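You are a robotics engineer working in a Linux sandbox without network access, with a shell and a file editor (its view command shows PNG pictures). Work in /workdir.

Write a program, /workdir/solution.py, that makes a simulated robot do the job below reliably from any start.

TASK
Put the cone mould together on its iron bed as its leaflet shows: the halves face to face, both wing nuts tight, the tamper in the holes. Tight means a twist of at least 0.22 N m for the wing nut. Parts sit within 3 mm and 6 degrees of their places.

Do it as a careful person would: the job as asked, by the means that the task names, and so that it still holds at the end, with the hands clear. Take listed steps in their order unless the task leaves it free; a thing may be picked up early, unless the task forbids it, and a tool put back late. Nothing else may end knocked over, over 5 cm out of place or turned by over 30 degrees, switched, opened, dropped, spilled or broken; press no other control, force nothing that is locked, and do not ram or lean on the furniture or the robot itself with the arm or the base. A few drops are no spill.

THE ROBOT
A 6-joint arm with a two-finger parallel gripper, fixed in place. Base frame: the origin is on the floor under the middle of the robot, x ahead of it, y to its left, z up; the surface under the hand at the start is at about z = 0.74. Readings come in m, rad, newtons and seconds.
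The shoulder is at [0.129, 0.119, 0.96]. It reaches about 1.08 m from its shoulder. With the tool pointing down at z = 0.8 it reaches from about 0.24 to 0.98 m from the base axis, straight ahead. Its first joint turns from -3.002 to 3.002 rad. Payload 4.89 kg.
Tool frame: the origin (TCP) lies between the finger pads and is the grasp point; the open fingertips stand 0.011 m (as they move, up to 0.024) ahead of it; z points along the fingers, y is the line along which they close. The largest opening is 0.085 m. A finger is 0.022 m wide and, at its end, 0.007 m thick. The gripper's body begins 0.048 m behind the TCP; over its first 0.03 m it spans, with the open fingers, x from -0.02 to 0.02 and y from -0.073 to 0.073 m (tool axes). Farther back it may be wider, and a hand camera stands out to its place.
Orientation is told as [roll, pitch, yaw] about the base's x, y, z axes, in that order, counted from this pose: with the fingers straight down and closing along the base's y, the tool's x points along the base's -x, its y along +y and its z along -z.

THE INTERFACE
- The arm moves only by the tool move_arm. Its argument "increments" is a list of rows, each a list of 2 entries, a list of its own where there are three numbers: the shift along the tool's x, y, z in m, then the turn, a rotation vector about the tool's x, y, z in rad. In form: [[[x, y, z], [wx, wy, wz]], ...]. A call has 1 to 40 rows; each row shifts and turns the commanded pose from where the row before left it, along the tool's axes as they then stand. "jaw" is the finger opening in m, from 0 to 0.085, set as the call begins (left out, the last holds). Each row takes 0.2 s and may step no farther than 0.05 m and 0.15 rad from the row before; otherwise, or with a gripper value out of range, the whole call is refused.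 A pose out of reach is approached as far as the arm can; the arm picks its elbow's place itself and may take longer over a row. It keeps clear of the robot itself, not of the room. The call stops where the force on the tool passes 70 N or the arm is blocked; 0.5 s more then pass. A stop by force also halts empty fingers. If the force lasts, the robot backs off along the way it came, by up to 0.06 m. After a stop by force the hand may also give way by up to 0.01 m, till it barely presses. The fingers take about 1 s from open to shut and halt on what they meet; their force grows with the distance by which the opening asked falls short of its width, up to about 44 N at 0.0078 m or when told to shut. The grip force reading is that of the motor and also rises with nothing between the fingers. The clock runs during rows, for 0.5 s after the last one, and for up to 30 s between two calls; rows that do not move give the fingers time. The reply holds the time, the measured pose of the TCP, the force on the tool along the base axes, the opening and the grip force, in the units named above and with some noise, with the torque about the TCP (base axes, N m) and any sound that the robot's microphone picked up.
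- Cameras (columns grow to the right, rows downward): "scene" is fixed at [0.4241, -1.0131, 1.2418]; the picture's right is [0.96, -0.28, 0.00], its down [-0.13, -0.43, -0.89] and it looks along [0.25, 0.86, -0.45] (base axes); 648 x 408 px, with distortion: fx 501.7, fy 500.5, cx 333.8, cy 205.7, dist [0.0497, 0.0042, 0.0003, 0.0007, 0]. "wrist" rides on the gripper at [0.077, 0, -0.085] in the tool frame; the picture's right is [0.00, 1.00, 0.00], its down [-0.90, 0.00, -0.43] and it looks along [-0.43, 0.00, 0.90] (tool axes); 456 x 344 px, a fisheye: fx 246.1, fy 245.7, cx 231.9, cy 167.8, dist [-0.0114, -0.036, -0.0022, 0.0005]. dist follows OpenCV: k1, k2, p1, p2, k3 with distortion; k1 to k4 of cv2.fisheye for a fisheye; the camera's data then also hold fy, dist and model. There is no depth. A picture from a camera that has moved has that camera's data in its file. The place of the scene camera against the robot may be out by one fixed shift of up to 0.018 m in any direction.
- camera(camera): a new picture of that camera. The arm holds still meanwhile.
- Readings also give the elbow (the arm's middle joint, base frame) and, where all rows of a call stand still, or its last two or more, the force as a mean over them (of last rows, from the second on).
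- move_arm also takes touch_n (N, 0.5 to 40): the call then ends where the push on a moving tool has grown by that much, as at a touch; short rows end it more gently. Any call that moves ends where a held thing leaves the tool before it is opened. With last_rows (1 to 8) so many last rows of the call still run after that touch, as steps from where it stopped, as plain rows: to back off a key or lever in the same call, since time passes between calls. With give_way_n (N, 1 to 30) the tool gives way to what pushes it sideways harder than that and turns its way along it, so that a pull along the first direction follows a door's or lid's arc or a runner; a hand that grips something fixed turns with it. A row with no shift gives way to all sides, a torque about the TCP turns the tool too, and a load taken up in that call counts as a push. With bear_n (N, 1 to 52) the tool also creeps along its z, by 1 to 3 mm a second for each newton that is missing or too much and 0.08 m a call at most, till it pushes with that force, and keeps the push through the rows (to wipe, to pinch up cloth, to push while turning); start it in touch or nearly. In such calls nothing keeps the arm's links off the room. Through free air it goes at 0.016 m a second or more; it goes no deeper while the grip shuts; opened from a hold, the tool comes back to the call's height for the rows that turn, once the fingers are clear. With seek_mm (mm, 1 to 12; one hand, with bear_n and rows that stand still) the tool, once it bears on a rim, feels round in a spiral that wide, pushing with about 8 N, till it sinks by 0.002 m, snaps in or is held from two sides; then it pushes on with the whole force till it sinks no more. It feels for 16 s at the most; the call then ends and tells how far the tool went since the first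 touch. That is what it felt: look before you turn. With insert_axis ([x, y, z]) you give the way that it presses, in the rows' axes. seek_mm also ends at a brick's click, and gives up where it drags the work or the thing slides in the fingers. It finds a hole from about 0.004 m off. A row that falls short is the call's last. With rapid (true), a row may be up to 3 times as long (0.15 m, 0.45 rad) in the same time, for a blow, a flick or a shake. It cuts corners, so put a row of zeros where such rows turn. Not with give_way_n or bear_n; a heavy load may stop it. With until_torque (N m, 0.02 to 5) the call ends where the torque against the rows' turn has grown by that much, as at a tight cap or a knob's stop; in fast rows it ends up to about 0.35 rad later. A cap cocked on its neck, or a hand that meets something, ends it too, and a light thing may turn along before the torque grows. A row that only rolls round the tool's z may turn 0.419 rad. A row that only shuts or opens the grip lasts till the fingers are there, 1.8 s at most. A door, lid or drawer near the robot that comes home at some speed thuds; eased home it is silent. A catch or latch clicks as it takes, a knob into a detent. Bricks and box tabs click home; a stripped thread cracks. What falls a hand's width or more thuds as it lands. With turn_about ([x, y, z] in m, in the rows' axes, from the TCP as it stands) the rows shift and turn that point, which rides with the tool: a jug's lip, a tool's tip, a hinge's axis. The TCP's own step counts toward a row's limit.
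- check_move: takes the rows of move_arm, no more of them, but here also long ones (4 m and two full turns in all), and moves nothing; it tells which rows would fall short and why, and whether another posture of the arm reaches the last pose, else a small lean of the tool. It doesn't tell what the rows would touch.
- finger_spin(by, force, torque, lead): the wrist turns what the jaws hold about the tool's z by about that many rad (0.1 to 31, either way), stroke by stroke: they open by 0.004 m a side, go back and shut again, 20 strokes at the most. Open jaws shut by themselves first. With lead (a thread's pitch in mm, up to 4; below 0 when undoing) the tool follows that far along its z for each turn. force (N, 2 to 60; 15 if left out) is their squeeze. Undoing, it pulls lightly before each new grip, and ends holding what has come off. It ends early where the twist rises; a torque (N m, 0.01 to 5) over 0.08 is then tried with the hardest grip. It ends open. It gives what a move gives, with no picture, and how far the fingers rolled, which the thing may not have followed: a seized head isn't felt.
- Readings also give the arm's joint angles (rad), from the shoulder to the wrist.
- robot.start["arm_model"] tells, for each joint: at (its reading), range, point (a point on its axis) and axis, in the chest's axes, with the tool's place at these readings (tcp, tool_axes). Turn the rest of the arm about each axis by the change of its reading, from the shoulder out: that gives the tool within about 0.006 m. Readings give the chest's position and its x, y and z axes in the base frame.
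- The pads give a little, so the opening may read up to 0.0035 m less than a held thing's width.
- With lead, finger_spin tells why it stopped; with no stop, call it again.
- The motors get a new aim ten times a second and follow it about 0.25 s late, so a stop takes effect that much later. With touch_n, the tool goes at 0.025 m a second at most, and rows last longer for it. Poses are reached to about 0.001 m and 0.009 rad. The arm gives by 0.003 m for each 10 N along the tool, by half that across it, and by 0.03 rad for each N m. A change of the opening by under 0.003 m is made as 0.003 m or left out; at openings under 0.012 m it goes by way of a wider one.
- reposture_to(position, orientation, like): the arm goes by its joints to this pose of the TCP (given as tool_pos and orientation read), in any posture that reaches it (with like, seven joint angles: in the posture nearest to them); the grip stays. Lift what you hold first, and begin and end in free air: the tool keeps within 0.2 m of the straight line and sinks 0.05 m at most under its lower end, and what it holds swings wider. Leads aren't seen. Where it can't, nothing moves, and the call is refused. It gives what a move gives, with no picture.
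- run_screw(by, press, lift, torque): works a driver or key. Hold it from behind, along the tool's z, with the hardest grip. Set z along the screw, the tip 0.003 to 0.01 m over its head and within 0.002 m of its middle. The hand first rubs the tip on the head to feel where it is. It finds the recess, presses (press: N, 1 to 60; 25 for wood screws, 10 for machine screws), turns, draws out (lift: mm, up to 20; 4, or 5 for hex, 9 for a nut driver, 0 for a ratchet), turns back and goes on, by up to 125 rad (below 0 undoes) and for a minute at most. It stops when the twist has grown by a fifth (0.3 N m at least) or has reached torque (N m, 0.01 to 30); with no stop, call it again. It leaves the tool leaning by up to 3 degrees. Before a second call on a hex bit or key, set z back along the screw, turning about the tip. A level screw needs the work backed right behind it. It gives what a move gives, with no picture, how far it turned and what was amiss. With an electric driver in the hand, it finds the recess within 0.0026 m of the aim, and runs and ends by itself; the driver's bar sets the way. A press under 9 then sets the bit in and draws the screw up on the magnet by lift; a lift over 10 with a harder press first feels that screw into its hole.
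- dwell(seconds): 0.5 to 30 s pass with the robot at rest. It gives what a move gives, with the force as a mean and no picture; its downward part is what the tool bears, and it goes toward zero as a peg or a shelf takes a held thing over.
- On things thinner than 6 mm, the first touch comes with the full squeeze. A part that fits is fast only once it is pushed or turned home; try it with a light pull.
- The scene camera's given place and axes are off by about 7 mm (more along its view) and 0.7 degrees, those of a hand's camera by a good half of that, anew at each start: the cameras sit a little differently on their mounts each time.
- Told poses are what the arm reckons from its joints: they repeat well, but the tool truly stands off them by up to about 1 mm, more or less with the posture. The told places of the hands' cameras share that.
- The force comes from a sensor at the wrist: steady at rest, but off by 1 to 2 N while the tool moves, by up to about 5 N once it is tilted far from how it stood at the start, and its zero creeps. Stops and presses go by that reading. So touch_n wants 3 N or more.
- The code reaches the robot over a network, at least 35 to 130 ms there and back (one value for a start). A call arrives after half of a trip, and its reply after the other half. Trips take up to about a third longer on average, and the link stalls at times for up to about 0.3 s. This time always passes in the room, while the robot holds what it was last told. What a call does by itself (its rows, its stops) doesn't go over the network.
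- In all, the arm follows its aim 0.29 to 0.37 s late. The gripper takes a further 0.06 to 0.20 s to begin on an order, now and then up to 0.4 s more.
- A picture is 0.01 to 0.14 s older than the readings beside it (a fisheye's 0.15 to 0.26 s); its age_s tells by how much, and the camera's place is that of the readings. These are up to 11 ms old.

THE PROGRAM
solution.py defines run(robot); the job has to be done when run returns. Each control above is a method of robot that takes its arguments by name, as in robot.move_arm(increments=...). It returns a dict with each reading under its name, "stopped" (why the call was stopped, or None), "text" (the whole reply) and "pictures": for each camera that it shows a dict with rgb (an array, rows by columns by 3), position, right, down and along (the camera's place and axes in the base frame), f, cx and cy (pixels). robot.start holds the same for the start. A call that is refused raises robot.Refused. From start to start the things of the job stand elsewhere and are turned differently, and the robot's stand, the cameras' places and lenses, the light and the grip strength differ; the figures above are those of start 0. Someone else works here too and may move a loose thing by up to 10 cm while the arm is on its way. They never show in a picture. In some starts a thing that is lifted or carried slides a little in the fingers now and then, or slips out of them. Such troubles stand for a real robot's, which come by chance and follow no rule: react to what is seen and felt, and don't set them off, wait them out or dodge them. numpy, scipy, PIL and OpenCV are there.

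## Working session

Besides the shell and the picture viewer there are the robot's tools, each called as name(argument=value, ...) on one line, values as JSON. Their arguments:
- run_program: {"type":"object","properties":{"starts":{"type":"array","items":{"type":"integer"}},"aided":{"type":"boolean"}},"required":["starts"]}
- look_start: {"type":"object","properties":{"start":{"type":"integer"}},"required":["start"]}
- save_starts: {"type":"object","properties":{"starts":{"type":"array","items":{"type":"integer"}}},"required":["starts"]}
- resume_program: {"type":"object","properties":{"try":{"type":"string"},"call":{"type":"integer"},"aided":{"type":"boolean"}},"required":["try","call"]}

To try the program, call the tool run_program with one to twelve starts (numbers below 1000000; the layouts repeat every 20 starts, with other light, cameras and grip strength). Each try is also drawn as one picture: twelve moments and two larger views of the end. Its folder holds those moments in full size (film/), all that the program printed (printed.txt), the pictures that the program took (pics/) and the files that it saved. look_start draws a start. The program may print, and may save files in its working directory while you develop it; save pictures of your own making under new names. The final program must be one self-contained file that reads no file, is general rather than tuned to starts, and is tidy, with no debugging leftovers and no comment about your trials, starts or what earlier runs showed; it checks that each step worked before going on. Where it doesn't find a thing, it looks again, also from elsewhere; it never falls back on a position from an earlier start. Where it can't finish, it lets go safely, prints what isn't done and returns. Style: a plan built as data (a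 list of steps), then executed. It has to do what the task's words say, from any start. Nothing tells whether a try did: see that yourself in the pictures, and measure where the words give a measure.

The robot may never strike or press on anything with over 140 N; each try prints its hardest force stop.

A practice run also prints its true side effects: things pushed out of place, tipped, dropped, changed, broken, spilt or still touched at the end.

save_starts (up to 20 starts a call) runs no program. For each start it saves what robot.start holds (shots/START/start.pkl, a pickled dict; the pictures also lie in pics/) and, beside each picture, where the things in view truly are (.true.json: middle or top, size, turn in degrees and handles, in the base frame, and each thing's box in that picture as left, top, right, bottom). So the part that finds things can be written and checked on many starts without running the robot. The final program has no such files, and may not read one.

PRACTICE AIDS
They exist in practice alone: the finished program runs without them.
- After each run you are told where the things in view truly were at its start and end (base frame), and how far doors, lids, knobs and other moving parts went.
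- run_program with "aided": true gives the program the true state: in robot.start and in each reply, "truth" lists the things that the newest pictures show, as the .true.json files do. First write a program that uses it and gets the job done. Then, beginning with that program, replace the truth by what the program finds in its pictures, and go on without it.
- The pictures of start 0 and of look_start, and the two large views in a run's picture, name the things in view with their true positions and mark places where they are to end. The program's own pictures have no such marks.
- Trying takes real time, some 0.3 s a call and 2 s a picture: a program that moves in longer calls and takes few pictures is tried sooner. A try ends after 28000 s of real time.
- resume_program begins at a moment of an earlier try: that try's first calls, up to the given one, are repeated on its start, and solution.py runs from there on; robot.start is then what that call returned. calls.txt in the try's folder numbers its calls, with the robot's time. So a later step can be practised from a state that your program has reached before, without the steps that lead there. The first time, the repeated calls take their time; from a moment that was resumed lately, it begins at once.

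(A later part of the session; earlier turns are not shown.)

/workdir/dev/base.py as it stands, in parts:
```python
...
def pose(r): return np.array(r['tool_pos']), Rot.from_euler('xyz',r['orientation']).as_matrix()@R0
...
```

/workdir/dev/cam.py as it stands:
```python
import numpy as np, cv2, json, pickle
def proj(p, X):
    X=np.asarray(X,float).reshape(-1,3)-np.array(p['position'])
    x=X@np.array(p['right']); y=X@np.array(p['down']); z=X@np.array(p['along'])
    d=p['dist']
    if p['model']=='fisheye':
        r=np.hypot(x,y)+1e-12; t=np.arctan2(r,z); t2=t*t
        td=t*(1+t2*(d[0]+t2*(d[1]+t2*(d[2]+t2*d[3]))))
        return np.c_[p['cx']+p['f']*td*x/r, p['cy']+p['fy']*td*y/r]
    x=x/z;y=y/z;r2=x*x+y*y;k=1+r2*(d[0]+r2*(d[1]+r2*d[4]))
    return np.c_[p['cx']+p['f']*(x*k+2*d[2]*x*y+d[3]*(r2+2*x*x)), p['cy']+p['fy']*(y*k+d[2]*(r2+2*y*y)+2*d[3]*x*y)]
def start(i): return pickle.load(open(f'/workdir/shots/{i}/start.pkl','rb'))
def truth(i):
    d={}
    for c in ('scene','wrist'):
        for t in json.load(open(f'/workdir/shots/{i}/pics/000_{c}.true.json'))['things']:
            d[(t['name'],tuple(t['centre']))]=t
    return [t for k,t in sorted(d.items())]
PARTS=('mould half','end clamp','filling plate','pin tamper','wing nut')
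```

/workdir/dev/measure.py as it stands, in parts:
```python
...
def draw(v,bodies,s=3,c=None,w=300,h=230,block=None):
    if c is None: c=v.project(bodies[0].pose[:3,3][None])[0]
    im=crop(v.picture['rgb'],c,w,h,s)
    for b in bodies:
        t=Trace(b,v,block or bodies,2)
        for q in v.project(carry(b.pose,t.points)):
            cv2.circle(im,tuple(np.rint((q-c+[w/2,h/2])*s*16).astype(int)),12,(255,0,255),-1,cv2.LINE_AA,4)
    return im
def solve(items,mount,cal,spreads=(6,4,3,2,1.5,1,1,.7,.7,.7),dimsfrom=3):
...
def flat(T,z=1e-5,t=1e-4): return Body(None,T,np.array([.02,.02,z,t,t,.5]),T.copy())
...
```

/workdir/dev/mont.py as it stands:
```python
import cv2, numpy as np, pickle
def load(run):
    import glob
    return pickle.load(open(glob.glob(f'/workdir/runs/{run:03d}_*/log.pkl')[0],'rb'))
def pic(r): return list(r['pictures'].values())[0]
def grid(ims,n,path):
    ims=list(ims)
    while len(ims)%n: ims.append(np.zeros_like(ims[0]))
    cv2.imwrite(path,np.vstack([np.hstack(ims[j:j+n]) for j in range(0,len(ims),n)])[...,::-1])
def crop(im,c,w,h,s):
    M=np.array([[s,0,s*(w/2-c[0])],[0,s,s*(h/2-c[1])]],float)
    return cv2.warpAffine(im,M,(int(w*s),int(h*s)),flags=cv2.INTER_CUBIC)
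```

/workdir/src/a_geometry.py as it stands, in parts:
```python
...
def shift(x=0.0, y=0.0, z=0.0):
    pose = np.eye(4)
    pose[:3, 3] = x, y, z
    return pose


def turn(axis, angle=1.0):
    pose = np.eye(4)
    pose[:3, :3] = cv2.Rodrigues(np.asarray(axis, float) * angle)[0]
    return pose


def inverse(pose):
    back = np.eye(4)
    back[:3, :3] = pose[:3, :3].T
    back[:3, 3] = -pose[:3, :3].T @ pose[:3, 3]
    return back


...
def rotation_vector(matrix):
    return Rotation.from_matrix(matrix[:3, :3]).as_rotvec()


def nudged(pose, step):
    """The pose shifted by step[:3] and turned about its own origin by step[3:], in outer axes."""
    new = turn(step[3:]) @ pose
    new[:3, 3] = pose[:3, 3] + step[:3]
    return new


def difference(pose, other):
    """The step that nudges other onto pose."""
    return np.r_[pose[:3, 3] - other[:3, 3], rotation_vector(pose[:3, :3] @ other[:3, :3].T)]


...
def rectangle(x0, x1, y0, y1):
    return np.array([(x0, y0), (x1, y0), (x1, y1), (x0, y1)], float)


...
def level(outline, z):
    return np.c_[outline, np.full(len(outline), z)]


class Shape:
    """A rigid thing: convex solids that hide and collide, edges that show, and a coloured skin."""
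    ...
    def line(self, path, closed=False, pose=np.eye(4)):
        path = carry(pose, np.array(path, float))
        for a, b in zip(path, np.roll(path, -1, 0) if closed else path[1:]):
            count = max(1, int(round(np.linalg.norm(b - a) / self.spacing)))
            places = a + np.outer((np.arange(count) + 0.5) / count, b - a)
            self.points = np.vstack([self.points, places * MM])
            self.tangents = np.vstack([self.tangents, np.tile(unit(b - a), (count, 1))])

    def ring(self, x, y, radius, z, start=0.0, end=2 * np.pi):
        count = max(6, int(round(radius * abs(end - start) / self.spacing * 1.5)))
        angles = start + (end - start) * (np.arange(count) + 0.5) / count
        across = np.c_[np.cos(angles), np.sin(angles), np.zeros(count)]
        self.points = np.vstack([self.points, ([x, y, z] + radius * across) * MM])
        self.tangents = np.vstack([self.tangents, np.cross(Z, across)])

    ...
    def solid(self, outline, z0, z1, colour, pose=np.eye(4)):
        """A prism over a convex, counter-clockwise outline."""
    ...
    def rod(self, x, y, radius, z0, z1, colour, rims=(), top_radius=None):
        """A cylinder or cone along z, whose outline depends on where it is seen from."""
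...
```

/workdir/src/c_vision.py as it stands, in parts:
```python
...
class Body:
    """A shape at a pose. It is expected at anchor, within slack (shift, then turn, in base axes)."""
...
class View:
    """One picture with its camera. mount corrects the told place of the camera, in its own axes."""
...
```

```bash
cd /workdir; grep -v "^chest\|^elbow\|^joint\|^grasp\|^width" runs/005_start0/printed.txt | cut -c1-150 | head -80; python3 -c "
import sys; sys.path.insert(0,'dev')
from mont import *
L=load(5)
grid([np.clip(crop(pic(r)['rgb'],(232,168),240,130,3.5).astype(float)*(2 if r['tag']=='pocket' else 1.2),0,255).astype(np.uint8) for r in L],2,'v/b.png')
"
```

```text
go [ 0.7754 -0.341   0.86  ] err [ 0.1 -0.5 -0.1] [ 0.001  -0.     -0.0058] None [0.2, -0.4, -0.2] 0.0852
from above, offsets
[ 0.1 -0.5 -0.1] [0.0, -0.001, 1.565] [-0.616, 0.84, 0.0, 1.103, 1.941, 1.569, -2.182]
[-0.  -0.5  0. ] [0.0, -0.001, 1.565] [-0.616, 0.84, 0.0, 1.101, 1.941, 1.569, -2.182]
[-0.2 -0.6 -0.1] [0.0, -0.001, 1.565] [-0.616, 0.84, 0.0, 1.101, 1.941, 1.569, -2.182]
[-0.5 -0.5  0.3] [0.0, -0.001, 1.565] [-0.616, 0.84, 0.0, 1.101, 1.939, 1.569, -2.182]
[-0.1 -0.4  0.1] [0.0, -0.001, 1.565] [-0.614, 0.841, 0.0, 1.098, 1.939, 1.569, -2.18]
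[-0.2 -0.5  0. ] [0.0, -0.001, 1.565] [-0.614, 0.841, 0.0, 1.098, 1.939, 1.569, -2.18]
[-0.3 -0.6 -0.3] [0.0, -0.001, 1.565] [-0.614, 0.841, 0.0, 1.098, 1.939, 1.569, -2.18]
[-0.5 -0.6 -0.1] [0.0, -0.001, 1.565] [-0.614, 0.841, 0.0, 1.098, 1.939, 1.569, -2.18]
[-0.7 -0.7  0.1] [0.0, -0.001, 1.565] [-0.614, 0.841, 0.0, 1.098, 1.939, 1.569, -2.18]
[0.  0.1 0.2] [0.0, -0.001, 1.565] [-0.613, 0.843, 0.0, 1.094, 1.937, 1.569, -2.18]
[-0.2  0.   0.1] [0.0, -0.001, 1.565] [-0.613, 0.843, 0.0, 1.094, 1.937, 1.569, -2.18]
[-0.5  0.   0.4] [0.0, -0.001, 1.565] [-0.613, 0.843, 0.0, 1.094, 1.937, 1.569, -2.18]
same again
[-0.5  0.  -0.4] [0.0, -0.001, 1.565]
[-0.5  0.  -0.5] [0.0, -0.001, 1.565]
[-0.3  0.  -0.4] [0.0, -0.001, 1.565]
[-0.3  0.  -0.5] [0.0, -0.001, 1.565]
y ramp
go [ 0.7782 -0.3407  0.86  ] err [-0.3 -0.3 -0.5] [ 0.001  -0.     -0.0058] None [-0.1, 0.4, 0.6] 0.0852
go [ 0.7782 -0.3404  0.86  ] err [-0.3 -0.6 -0.4] [ 0.001  -0.     -0.0058] None [0.2, 0.5, 0.9] 0.0852
go [ 0.7782 -0.3401  0.86  ] err [-0.  -0.2 -0.5] [ 0.001  -0.     -0.0058] None [0.1, 0.2, 0.4] 0.0852
go [ 0.7782 -0.3398  0.86  ] err [-0.  -0.5 -0.6] [ 0.001  -0.     -0.0058] None [-0.1, 0.0, 0.6] 0.0852
go [ 0.7782 -0.3395  0.86  ] err [-0.  -0.8 -0.5] [ 0.001  -0.     -0.0058] None [0.1, 0.0, 0.4] 0.0852
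go [ 0.7782 -0.3392  0.86  ] err [-0.  -1.1 -0.5] [ 0.001  -0.     -0.0058] None [-0.4, 0.3, 0.3] 0.0852
go [ 0.7782 -0.3389  0.86  ] err [-0.7 -0.1 -0.4] [ 0.001  -0.     -0.0058] None [0.0, 0.1, 0.8] 0.0852
go [ 0.7782 -0.3386  0.86  ] err [-0.7 -0.4 -0.4] [ 0.001  -0.     -0.0058] None [0.1, -0.2, 1.0] 0.0852
go [ 0.7782 -0.3383  0.86  ] err [-0.7 -0.7 -0.4] [ 0.001  -0.     -0.0058] None [0.0, 0.0, 0.3] 0.0852
go [ 0.7782 -0.338   0.86  ] err [-0.8 -0.  -0.5] [ 0.001  -0.     -0.0058] None [0.1, -0.4, 0.2] 0.0852
1.5 steps
go [ 0.7782 -0.338   0.8585] err [-0.6 -0.   0. ] [ 0.001  -0.     -0.0058] None [0.2, -0.2, 0.2] 0.0852
go [ 0.7782 -0.338   0.857 ] err [-0.7 -0.  -0.6] [ 0.001  -0.     -0.0058] None [0.9, 0.4, 0.2] 0.0852
go [ 0.7782 -0.338   0.8555] err [-0.5 -0.2  0.2] [ 0.001  -0.     -0.0058] None [-0.1, 0.4, 0.7] 0.0852
go [ 0.7782 -0.338   0.854 ] err [-0.3 -0.  -0.4] [ 0.001  -0.     -0.0058] None [0.8, 0.5, 0.3] 0.0852
go [ 0.7782 -0.338   0.8525] err [-0.7  0.1  0.1] [ 0.001  -0.     -0.0058] None [0.0, 0.0, 0.2] 0.0852
go [ 0.7782 -0.338   0.851 ] err [-0.6 -0.2 -0.6] [ 0.001  -0.     -0.0058] None [0.0, -0.7, 0.7] 0.0852
go [ 0.7782 -0.338   0.8495] err [-0.6 -0.  -0.1] [ 0.001  -0.     -0.0058] None [0.3, -0.6, 0.5] 0.0852
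go [ 0.7782 -0.338   0.848 ] err [-0.3 -0.3 -0.4] [ 0.001  -0.     -0.0058] None [0.3, -0.5, 0.9] 0.0852
go [ 0.7754 -0.341   0.86  ] err [-0.4 -0.4 -0.2] [ 0.002  -0.002   0.0022] None [0.4, 0.6, -0.1] 0.0032
go [ 0.7754 -0.341   0.86  ] err [-0.4 -0.4 -0.2] [ 0.002  -0.002   0.0022] None [0.5, 0.9, 0.2] 0.0032
go [ 0.7754 -0.341   0.795 ] err [-0.3 -0.5  0.1] [ 0.002  -0.002   0.0022] None [0.5, -0.1, -0.5] 0.0032
go [ 0.7754 -0.341   0.755 ] err [-0.1 -0.7 22.7] [0.002  0.     0.0022] stopped in row 14: the force on the tool changed by as much as was asked; the
pocket time: 60.1
tool_pos: [0.7753, -0.3417, 0.7777]
orientation: [0.0, -0.002, 1.573]
wrist_force: [0.2, 0.1, 0.8]
wrist_torque: [0.0, 0.03, -0.02]
stopped in row 14: the force on the tool changed by as much as was asked; the commanded pose now lies on the row's line, as far along as the tool got
[0.7753, -0.3417, 0.7777] [0.3, -0.1, 0.4]
go [ 0.7754 -0.341   0.86  ] err [-0.1  0.6  0.1] [ 0.002  -0.002   0.0022] None [0.5, -0.1, 0.0] 0.0032
go [ 0.8044 -0.321   0.86  ] err [-0.5  0.7 -0.5] [0.002  0.     0.0022] None [0.3, -0.3, -0.8] 0.0032
go [ 0.8044 -0.321   0.795 ] err [-0.2  0.9 -0.3] [ 0.002  -0.002   0.0022] None [0.7, -0.1, 0.1] 0.0032
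go [ 0.8044 -0.321   0.755 ] err [-0.1  0.7 29.2] [0.002  0.     0.0022] stopped in row 9: the force on the tool changed by as much as was asked; the 
top time: 68.3
tool_pos: [0.8043, -0.3203, 0.7842]
orientation: [0.0, -0.002, 1.573]
wrist_force: [0.1, 0.8, 0.7]
wrist_torque: [-0.11, 0.02, 0.0]
stopped in row 9: the force on the tool changed by as much as was asked; the commanded pose now lies on the row's line, as far along as the tool got
[0.8043, -0.3204, 0.7842] [0.3, 0.7, 0.4]
go [ 0.8044 -0.321   0.86  ] err [-0.4  0.  -0.5] [-0.007   0.002  -0.0068] None [0.0, -0.3, -0.6] 0.0032
go [ 0.7  -0.25  0.86] err [ 0.7  0.9 -0.3] [-0.007   0.002  -0.0068] None [0.5, -0.1, -0.1] 0.0032
go [ 0.7   -0.25   0.795] err [ 0.5  1.  -0.6] [-0.007   0.003  -0.0068] None [-0.1, 0.0, 0.4] 0.0032
go [ 0.7   -0.25   0.755] err [0.2 0.6 9. ] [-0.005   0.003  -0.0068] stopped in row 23: the force on the tool changed by as much as was asked; the co
table time: 79.6
tool_pos: [0.7002, -0.2494, 0.764]
orientation: [0.003, 0.005, 1.564]
wrist_force: [0.0, 0.4, -0.1]
wrist_torque: [-0.03, 0.01, 0.01]
stopped in row 23: the force on the tool changed by as much as was asked; the commanded pose now lies on the row's line, as far along as the tool got
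[0.7003, -0.2494, 0.764] [0.1, 0.4, -0.2]
go [ 0.7  -0.25  0.86] err [-0.3 -0.2 -0.4] [ 0.002  -0.002   0.0002] None [0.3, 0.6, -0.3] 0.0032
go [ 0.72 -0.3   0.86] err [ 0.3 -0.1 -0.2] [-0.     0.002  0.005] None [0.1, 0.5, 0.4] 0.0852
go [ 0.7877 -0.341   0.8054] err [-0.3  0.1 -0.6] [-0.     0.002  0.005] None [0.2, 1.0, 0.2] 0.0852
go [ 0.7621 -0.341   0.8051] err [ 0.6 -0.4 -0.2] [-0.     0.003  0.005] None [-1.3, -1.0, 0.3] 0.0852
go [ 0.8064 -0.341   0.7966] err [ 0.   0.3 -0.1] [-0.     0.001  0.002] None [1.4, 0.6, 0.4] 0.0852
go [ 0.77 -0.33  0.87] err [ 0.6  0.  -0.1] [-0.     0.004  0.002] None [0.3, 0.3, -0.5] 0.0852
go [ 0.77 -0.33  0.87] err [ 0.6 -0.4 -0.2] [-0.     0.005  0.003] None [0.3, -0.1, 0.4] 0.0852
go [ 0.7754 -0.2963  0.8334] err [-0.4  0.1  0.2] [0.    0.005 0.001] None [0.3, 0.1, -0.3] 0.0852
```

View /workdir/v/b.png

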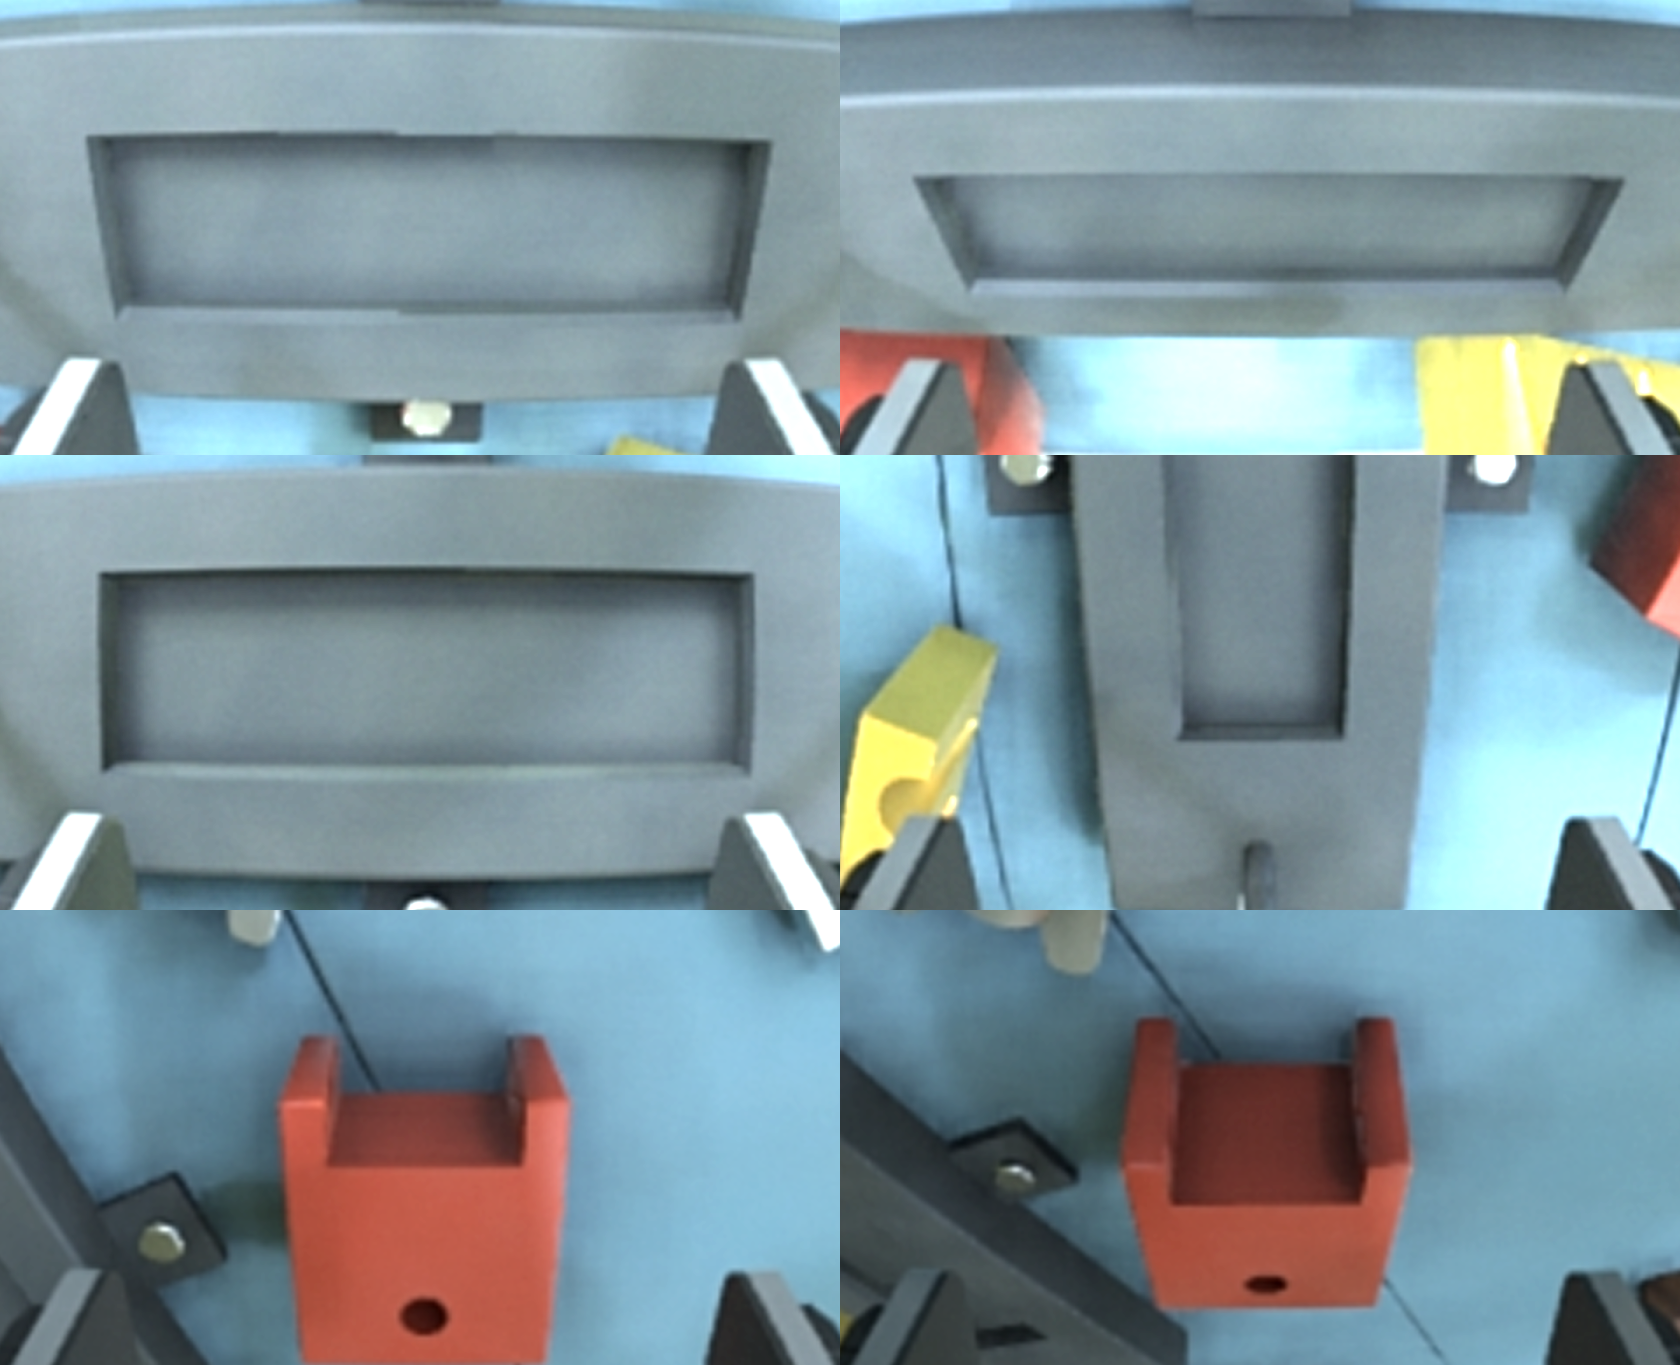

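```bash
cd /workdir; cat > dev/measure2.py <<'E'
import sys; sys.path.insert(0,'/workdir/dev')
from measure import *
def bed(d):
    s=Shape(3.0); L,W,H,pl,pw,pd=[d[k] for k in 'L W H pl pw pd'.split()]
    s.solid(rectangle(-L,L,-W,W),0,H-pd,0)
    for r in (rectangle(-L,-pl,-W,W),rectangle(pl,L,-W,W),rectangle(-L,L,pw,W),rectangle(-L,L,-W,-pw)): s.solid(r,0,min(H,d['Ho']),0)
    s.line(level(rectangle(-L,L,-W,W),d['Ho']),True); s.line(level(rectangle(-L,L,-W,W),d['Hb']),True)
    s.line(level(rectangle(-pl,pl,-pw,pw),H),True); s.line(level(rectangle(-d['ql'],d['ql'],-d['qw'],d['qw']),H-pd),True)
    for g in (1,-1):
        s.rod(g*d['sx'],0,d['sr0'],20,d['sm'],0); s.rod(g*d['sx'],0,d['sr'],d['sm'],81,0); s.ring(g*d['sx'],0,d['rt'],d['st'])
        s.solid(rectangle(-d['tw'],d['tw'],W,d['tl']),0,d['th'],0,turn(Z,(g<0)*np.pi)); s.line(level(np.array([(-d['tw'],36),(-d['tw'],d['tl']),(d['tw'],d['tl']),(d['tw'],36)]),d['th']),False,turn(Z,(g<0)*np.pi))
    return s
mount=pickle.load(open('/workdir/dev/mount0.pkl','rb')); L=load(4); M=load(3); N=load(5)
V=lambda tag,S=L:[View(pic(r),mount) for r in S if r['tag']==tag]
D=lambda **k:k
r=np.radians
items=[[bed,D(L=107,W=35.6,H=20,Ho=19,Hb=0.5,pl=57.8,pw=18,ql=56.3,qw=16.3,pd=6,sx=88,sr0=3.4,sr=4,rt=3.3,sm=60,st=83,tw=12,tl=58,th=4),None,flat(shift(.7754,-.341,.74)@turn(Z,np.pi/2)),V('bed')+V('pocket',N)],
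 [plate,D(L=101.5,W=21,H=10,sx=88,sr=4.6,p=25,r=9.5),None,flat(shift(.5993,-.4993,.74)@turn(Z,r(99))),V('plate')],
 [half,D(L=56,W=16,H=46,p=25,r=9),None,flat(shift(.6807,-.055,.74)@turn(Z,r(178.6))),V('half',M)],
 [rest,D(l=50,L=62,W=20,W0=19.5,h=6,H=42),None,flat(shift(.775,-.172,.74)),V('rest')+V('rest',M)]]
for i in items: i[2]=[k for k in i[1] if k not in('p','sx')]; i[3].shape=i[0](i[1])
solve(items[3:],mount,0,(8,8,6,6,4,4,3,3,2,2,1.5,1),6)
solve(items,mount,1,(1.5,1,1,1,.7,.7,.7,.7,.7,.7),0)
from base import pose
C=[]
for e in L:
    if 'wrist' in e['pictures']:
        p,R=pose(e['state']); T=np.eye(4);T[:3,:3]=R;T[:3,3]=p; C.append(inverse(T)@View(pic(e),mount).told)
dd=np.array([difference(c,C[0]) for c in C]); print(dd.std(0)*1000); C=nudged(C[0],dd.mean(0)); print(C)
ims=[]
for k in (0,2,4,6):
    e=[e for e in L if e['tag']=='fingers'][k]; v=View(pic(e),mount); w=e['state']['width']*1000
    T=v.told@inverse(C)
    it=[pads,D(x=11,w=w/2,t=7,tip=11+np.sqrt(57.5**2-(w/2-5.7)**2)-44,l=37.5),['w','t','tip','l'],Body(None,T,np.array([1e-3,1e-3,1e-6,1e-5,1e-5,1e-5]),T.copy()),[v]]
    print(it[1],T[:3,3]*1000); solve([it],mount,0,(3,2,2,1.5,1,1,.7,.7),1); ims.append(draw(v,[it[3]],3.2,np.array([232,245]),260,130))
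grid([draw(items[0][4][10],[items[0][3]],3.2,None,260,130),draw(items[3][4][0],[items[3][3]],3.2,None,260,130)]+ims[::2],2,'/workdir/v/a.png')
pickle.dump(mount,open('/workdir/dev/mount0.pkl','wb'))
E
export OPENBLAS_NUM_THREADS=1; time python3 dev/measure2.py
```

```text
mount [-0.281  1.48   1.034  0.468 -0.786 -2.205]
rest [ 775.462 -161.158  739.999] [ 0.    -0.001  0.12 ] {'l': 50.14, 'L': 61.7, 'W': 19.76, 'W0': 19.5, 'h': 4.11, 'H': 41.97} [0.71 0.79 0.7  0.8  0.79 0.82 0.85 0.81]
mount [-0.395  1.133  0.817 -1.902 -0.096  0.365]
bed [ 775.477 -340.946  740.   ] [-0.002 -0.002 90.007] {'L': 107.66, 'W': 35.63, 'H': 19.61, 'Ho': 18.56, 'Hb': 0.72, 'pl': 57.86, 'pw': 17.96, 'ql': 56.15, 'qw': 16.21, 'pd': 5.52, 'sx': 88.0, 'sr0': 3.85, 'sr': 3.99, 'rt': 2.97, 'sm': 59.98, 'st': 83.46, 'tw': 12.13, 'tl': 57.88, 'th': 4.17} [0.7  0.79 0.76 0.81 0.89 0.74 0.76 0.53 0.79 0.84 0.85 0.78 0.82]
plate [ 599.318 -499.493  740.   ] [-0.     0.    98.765] {'L': 101.59, 'W': 20.9, 'H': 9.02, 'sx': 88.0, 'sr': 4.46, 'p': 25.0, 'r': 9.46} [0.81 0.75 0.65 0.74]
half [680.674 -55.235 740.   ] [ -0.      0.    178.456] {'L': 55.87, 'W': 15.77, 'H': 45.87, 'p': 25.0, 'r': 9.0} [0.9  0.97 0.95 0.9 ]
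rest [ 775.51  -161.14   739.999] [ 0.    -0.001 -0.009] {'l': 50.17, 'L': 61.67, 'W': 19.78, 'W0': 19.5, 'h': 4.44, 'H': 42.27} [0.73 0.84 0.68 0.82 0.75 0.81 0.86 0.84]
[1.064 0.563 0.248 1.076 1.179 0.589]
[[ 0.    -0.903 -0.431  0.077]
 [ 1.    -0.     0.    -0.   ]
 [-0.    -0.431  0.903 -0.084]
 [ 0.     0.     0.     1.   ]]
{'x': 11, 'w': 42.4, 't': 7, 'tip': np.float64(11.264658588991743), 'l': 37.5} [ 581.033 -271.207  800.284]
mount [-0.395  1.133  0.817 -1.902 -0.096  0.365]
pads [ 581.469 -271.362  800.284] [-179.833    0.042  -93.919] {'x': 11.0, 'w': 42.63, 't': 6.51, 'tip': 11.5, 'l': 37.28} [0.74]
{'x': 11, 'w': 30.0, 't': 7, 'tip': np.float64(19.112954243642726), 'l': 37.5} [ 581.022 -271.306  800.283]
mount [-0.395  1.133  0.817 -1.902 -0.096  0.365]
pads [ 581.503 -271.174  800.283] [-179.834    0.042  -93.912] {'x': 11.0, 'w': 30.21, 't': 6.63, 'tip': 19.73, 'l': 37.43} [0.77]
{'x': 11, 'w': 19.95, 't': 7, 'tip': np.float64(22.706260868954388), 'l': 37.5} [ 581.022 -271.206  800.283]
mount [-0.395  1.133  0.817 -1.902 -0.096  0.365]
pads [ 581.498 -271.307  800.283] [-179.834    0.042  -93.912] {'x': 11.0, 'w': 20.1, 't': 6.61, 'tip': 22.92, 'l': 37.23} [0.82]
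{'x': 11, 'w': 8.0, 't': 7, 'tip': np.float64(24.453981585265268), 'l': 37.5} [ 581.022 -271.306  800.283]
mount [-0.395  1.133  0.817 -1.902 -0.096  0.365]
pads [ 581.544 -270.64   800.283] [-179.834    0.042  -93.912] {'x': 11.0, 'w': 8.11, 't': 6.75, 'tip': 22.82, 'l': 34.67} [0.83]
real	0m11.596s
user	0m11.073s
sys	0m0.440s
```

View /workdir/v/a.png

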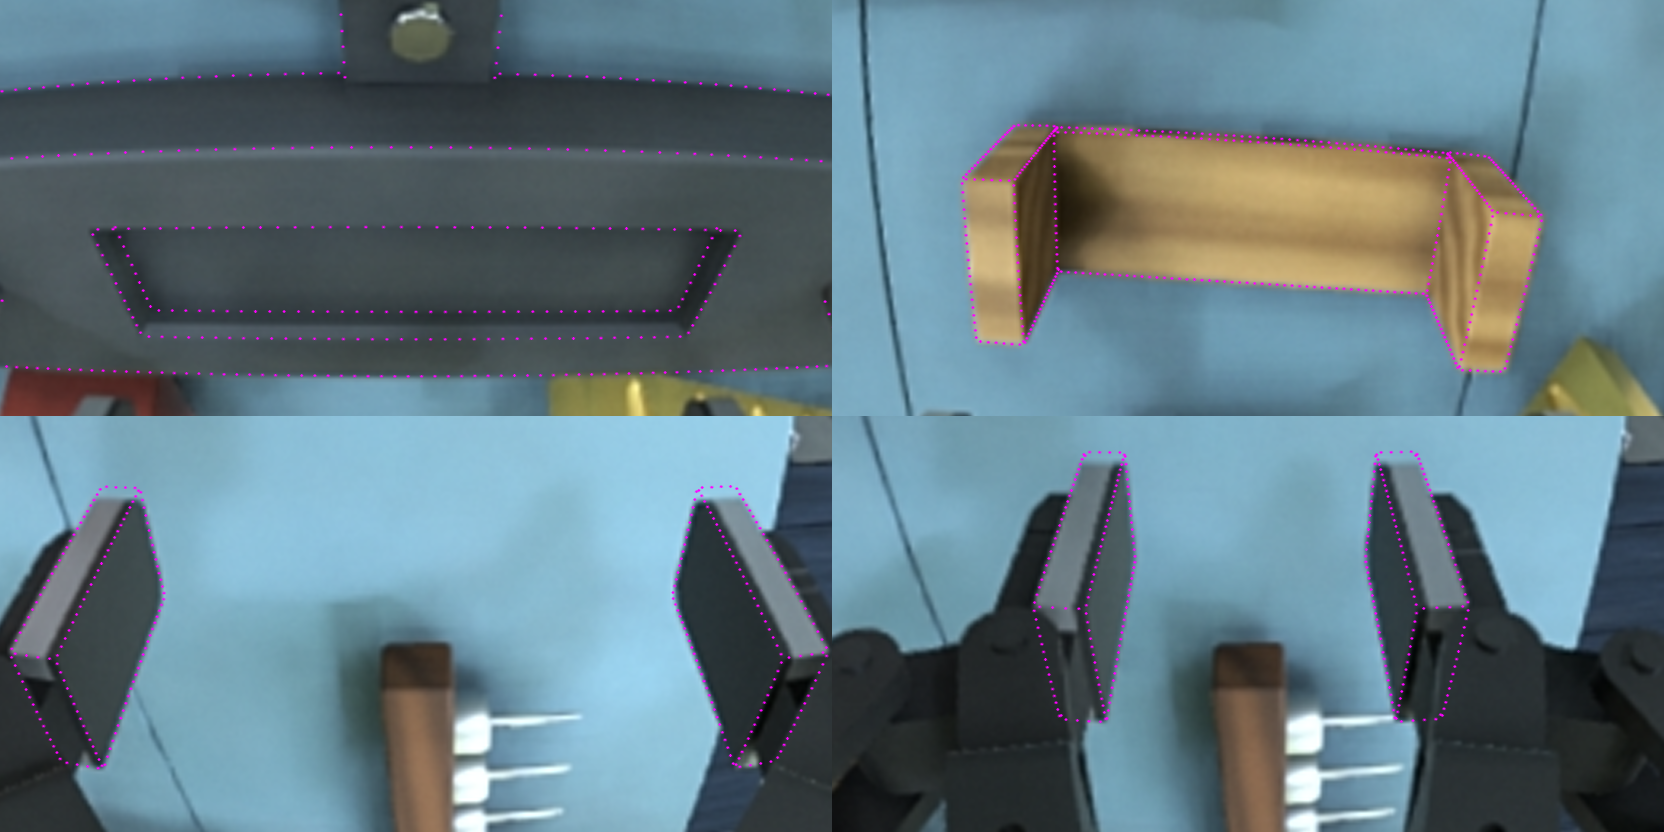

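```bash
cd /workdir; cat > dev/t.py <<'E'
import sys; sys.path.insert(0,'/workdir/dev')
from measure import *
from base import pose
import cam
for run in (4,):
  A=[];b=[];W=[]
  for e in load(run):
    if 'wrist' in e['pictures']:
        p,R=pose(e['state']); t=View(pic(e),np.eye(4)).told
        A.append(np.c_[R,np.eye(3)]); b.append(t[:3,3]-p); W.append((R,t[:3,:3],e['tag'],p))
  x=np.linalg.lstsq(np.vstack(A),np.concatenate(b),rcond=None)[0]; print(x*1000)
  C0=np.array([[0,1,0],[-0.9026,0,-0.4305],[-0.4305,0,0.9026]]).T
  for a,bb,w in list(zip(A,b,W))[8::2]: print(w[2],w[3],(bb-a@x)*1000,(bb-w[0]@[0.077,0,-0.0845])*1000,rotation_vector(w[1]@(w[0]@C0).T)*1000)
for i in range(0,20,3):
    s=cam.start(i); p,R=pose(s); t=View(s['pictures']['wrist'],np.eye(4)).told
    print(i,(t[:3,3]-p-R@[0.077,0,-0.0845])*1000,rotation_vector(t[:3,:3]@(R@C0).T)*1000, (np.array(s['arm_model']['tcp'])+s['chest position']-p)*1000,s['pictures']['wrist']['cx'],s['pictures']['wrist']['dist'])
E
python3 dev/t.py
```

```text
[ 76.918  -0.007 -84.517   0.302  -1.268  -0.025]
fingers [ 0.581 -0.27   0.8  ] [ 0.07  -0.202  0.208] [ 0.385 -1.388  0.2  ] [ 0.718 -0.634 -0.389]
bed [ 0.776 -0.274  0.874] [-0.233 -0.102 -0.101] [ 0.062 -1.435 -0.072] [ 2.556 -0.991  0.95 ]
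bed [ 0.758 -0.361  0.883] [-0.124  0.061  0.202] [ 0.261 -1.214  0.193] [ 1.667 -1.516 -0.112]
bed [ 0.797 -0.343  0.892] [-0.029  0.05  -0.297] [ 0.341 -1.171 -0.339] [ 0.982 -0.965  0.148]
bed [ 0.775 -0.444  0.874] [-0.007  0.243 -0.271] [ 0.302 -0.959 -0.244] [ 2.108 -0.545  0.461]
rest [ 0.775 -0.163  0.85 ] [ 0.011 -0.144 -0.046] [ 0.313 -1.495 -0.052] [ 1.696 -0.597 -0.042]
rest [ 0.745 -0.193  0.844] [-0.01   0.134 -0.142] [ 0.357 -1.097 -0.128] [ 1.261 -0.481  0.582]
tamper [ 0.572 -0.148  0.802] [-0.078 -0.044 -0.046] [ 0.223 -1.394 -0.052] [2.553 0.569 0.722]
tamper [ 0.563 -0.145  0.801] [ 0.242  0.046 -0.034] [ 0.609 -1.186 -0.019] [2.142 0.42  0.854]
plate [ 0.572 -0.452  0.814] [ 0.089  0.084 -0.163] [ 0.39  -1.266 -0.169] [ 1.554 -0.773  0.353]
plate [ 0.558 -0.458  0.812] [0.322 0.32  0.16 ] [ 0.689 -0.911  0.174] [1.191 0.917 1.01 ]
nut [ 0.726 -0.524  0.792] [0.025 0.002 0.137] [ 0.327 -1.349  0.131] [1.268 0.205 1.678]
nut [ 0.723 -0.496  0.794] [ 0.086  0.153 -0.14 ] [ 0.458 -1.098 -0.122] [ 2.252 -0.616  0.831]
clamp [ 0.727 -0.297  0.824] [-0.063  0.078  0.005] [ 0.208 -1.264  0.006] [ 2.019 -0.465  1.181]
clamp [ 0.689 -0.316  0.818] [-0.162 -0.131  0.059] [ 0.21  -1.382  0.077] [ 0.809  0.872 -0.101]
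half [ 0.832 -0.054  0.792] [-0.117  0.18  -0.153] [ 0.155 -1.163 -0.152] [ 0.905 -1.043  0.491]
half [ 0.801 -0.067  0.787] [-0.144  0.148 -0.045] [ 0.228 -1.103 -0.026] [ 1.288  0.982 -0.149]
0 [ 0.4 -1.3  0.3] [ 0.432 -0.537  0.893] [ 0.1 -0.2  0.1] 231.9 [-0.011 -0.036 -0.002  0.001]
3 [-0.4 -0.6  0. ] [0.624 0.537 1.148] [0.3 0.1 0. ] 231.9 [-0.011 -0.036 -0.002  0.001]
6 [ 0.969  0.5   -0.346] [-0.85   2.     0.341] [-0.2 -0.2 -0.1] 231.9 [-0.011 -0.036 -0.002  0.001]
9 [-0.831 -1.131  0.054] [ 0.545  1.553 -0.308] [-0.4  0.3 -0.2] 231.9 [-0.011 -0.036 -0.002  0.001]
12 [ 0.669  0.969 -0.146] [-0.484  1.331 -2.022] [-0.1  0.  -0.2] 231.9 [-0.011 -0.036 -0.002  0.001]
15 [0.6 0.9 0.2] [ 0.112  0.224 -0.497] [-0.1  0.1  0. ] 231.9 [-0.011 -0.036 -0.002  0.001]
18 [-1.331 -0.746 -0.146] [0.167 0.255 0.763] [ 0.  -0.2 -0.1] 231.9 [-0.011 -0.036 -0.002  0.001]
```

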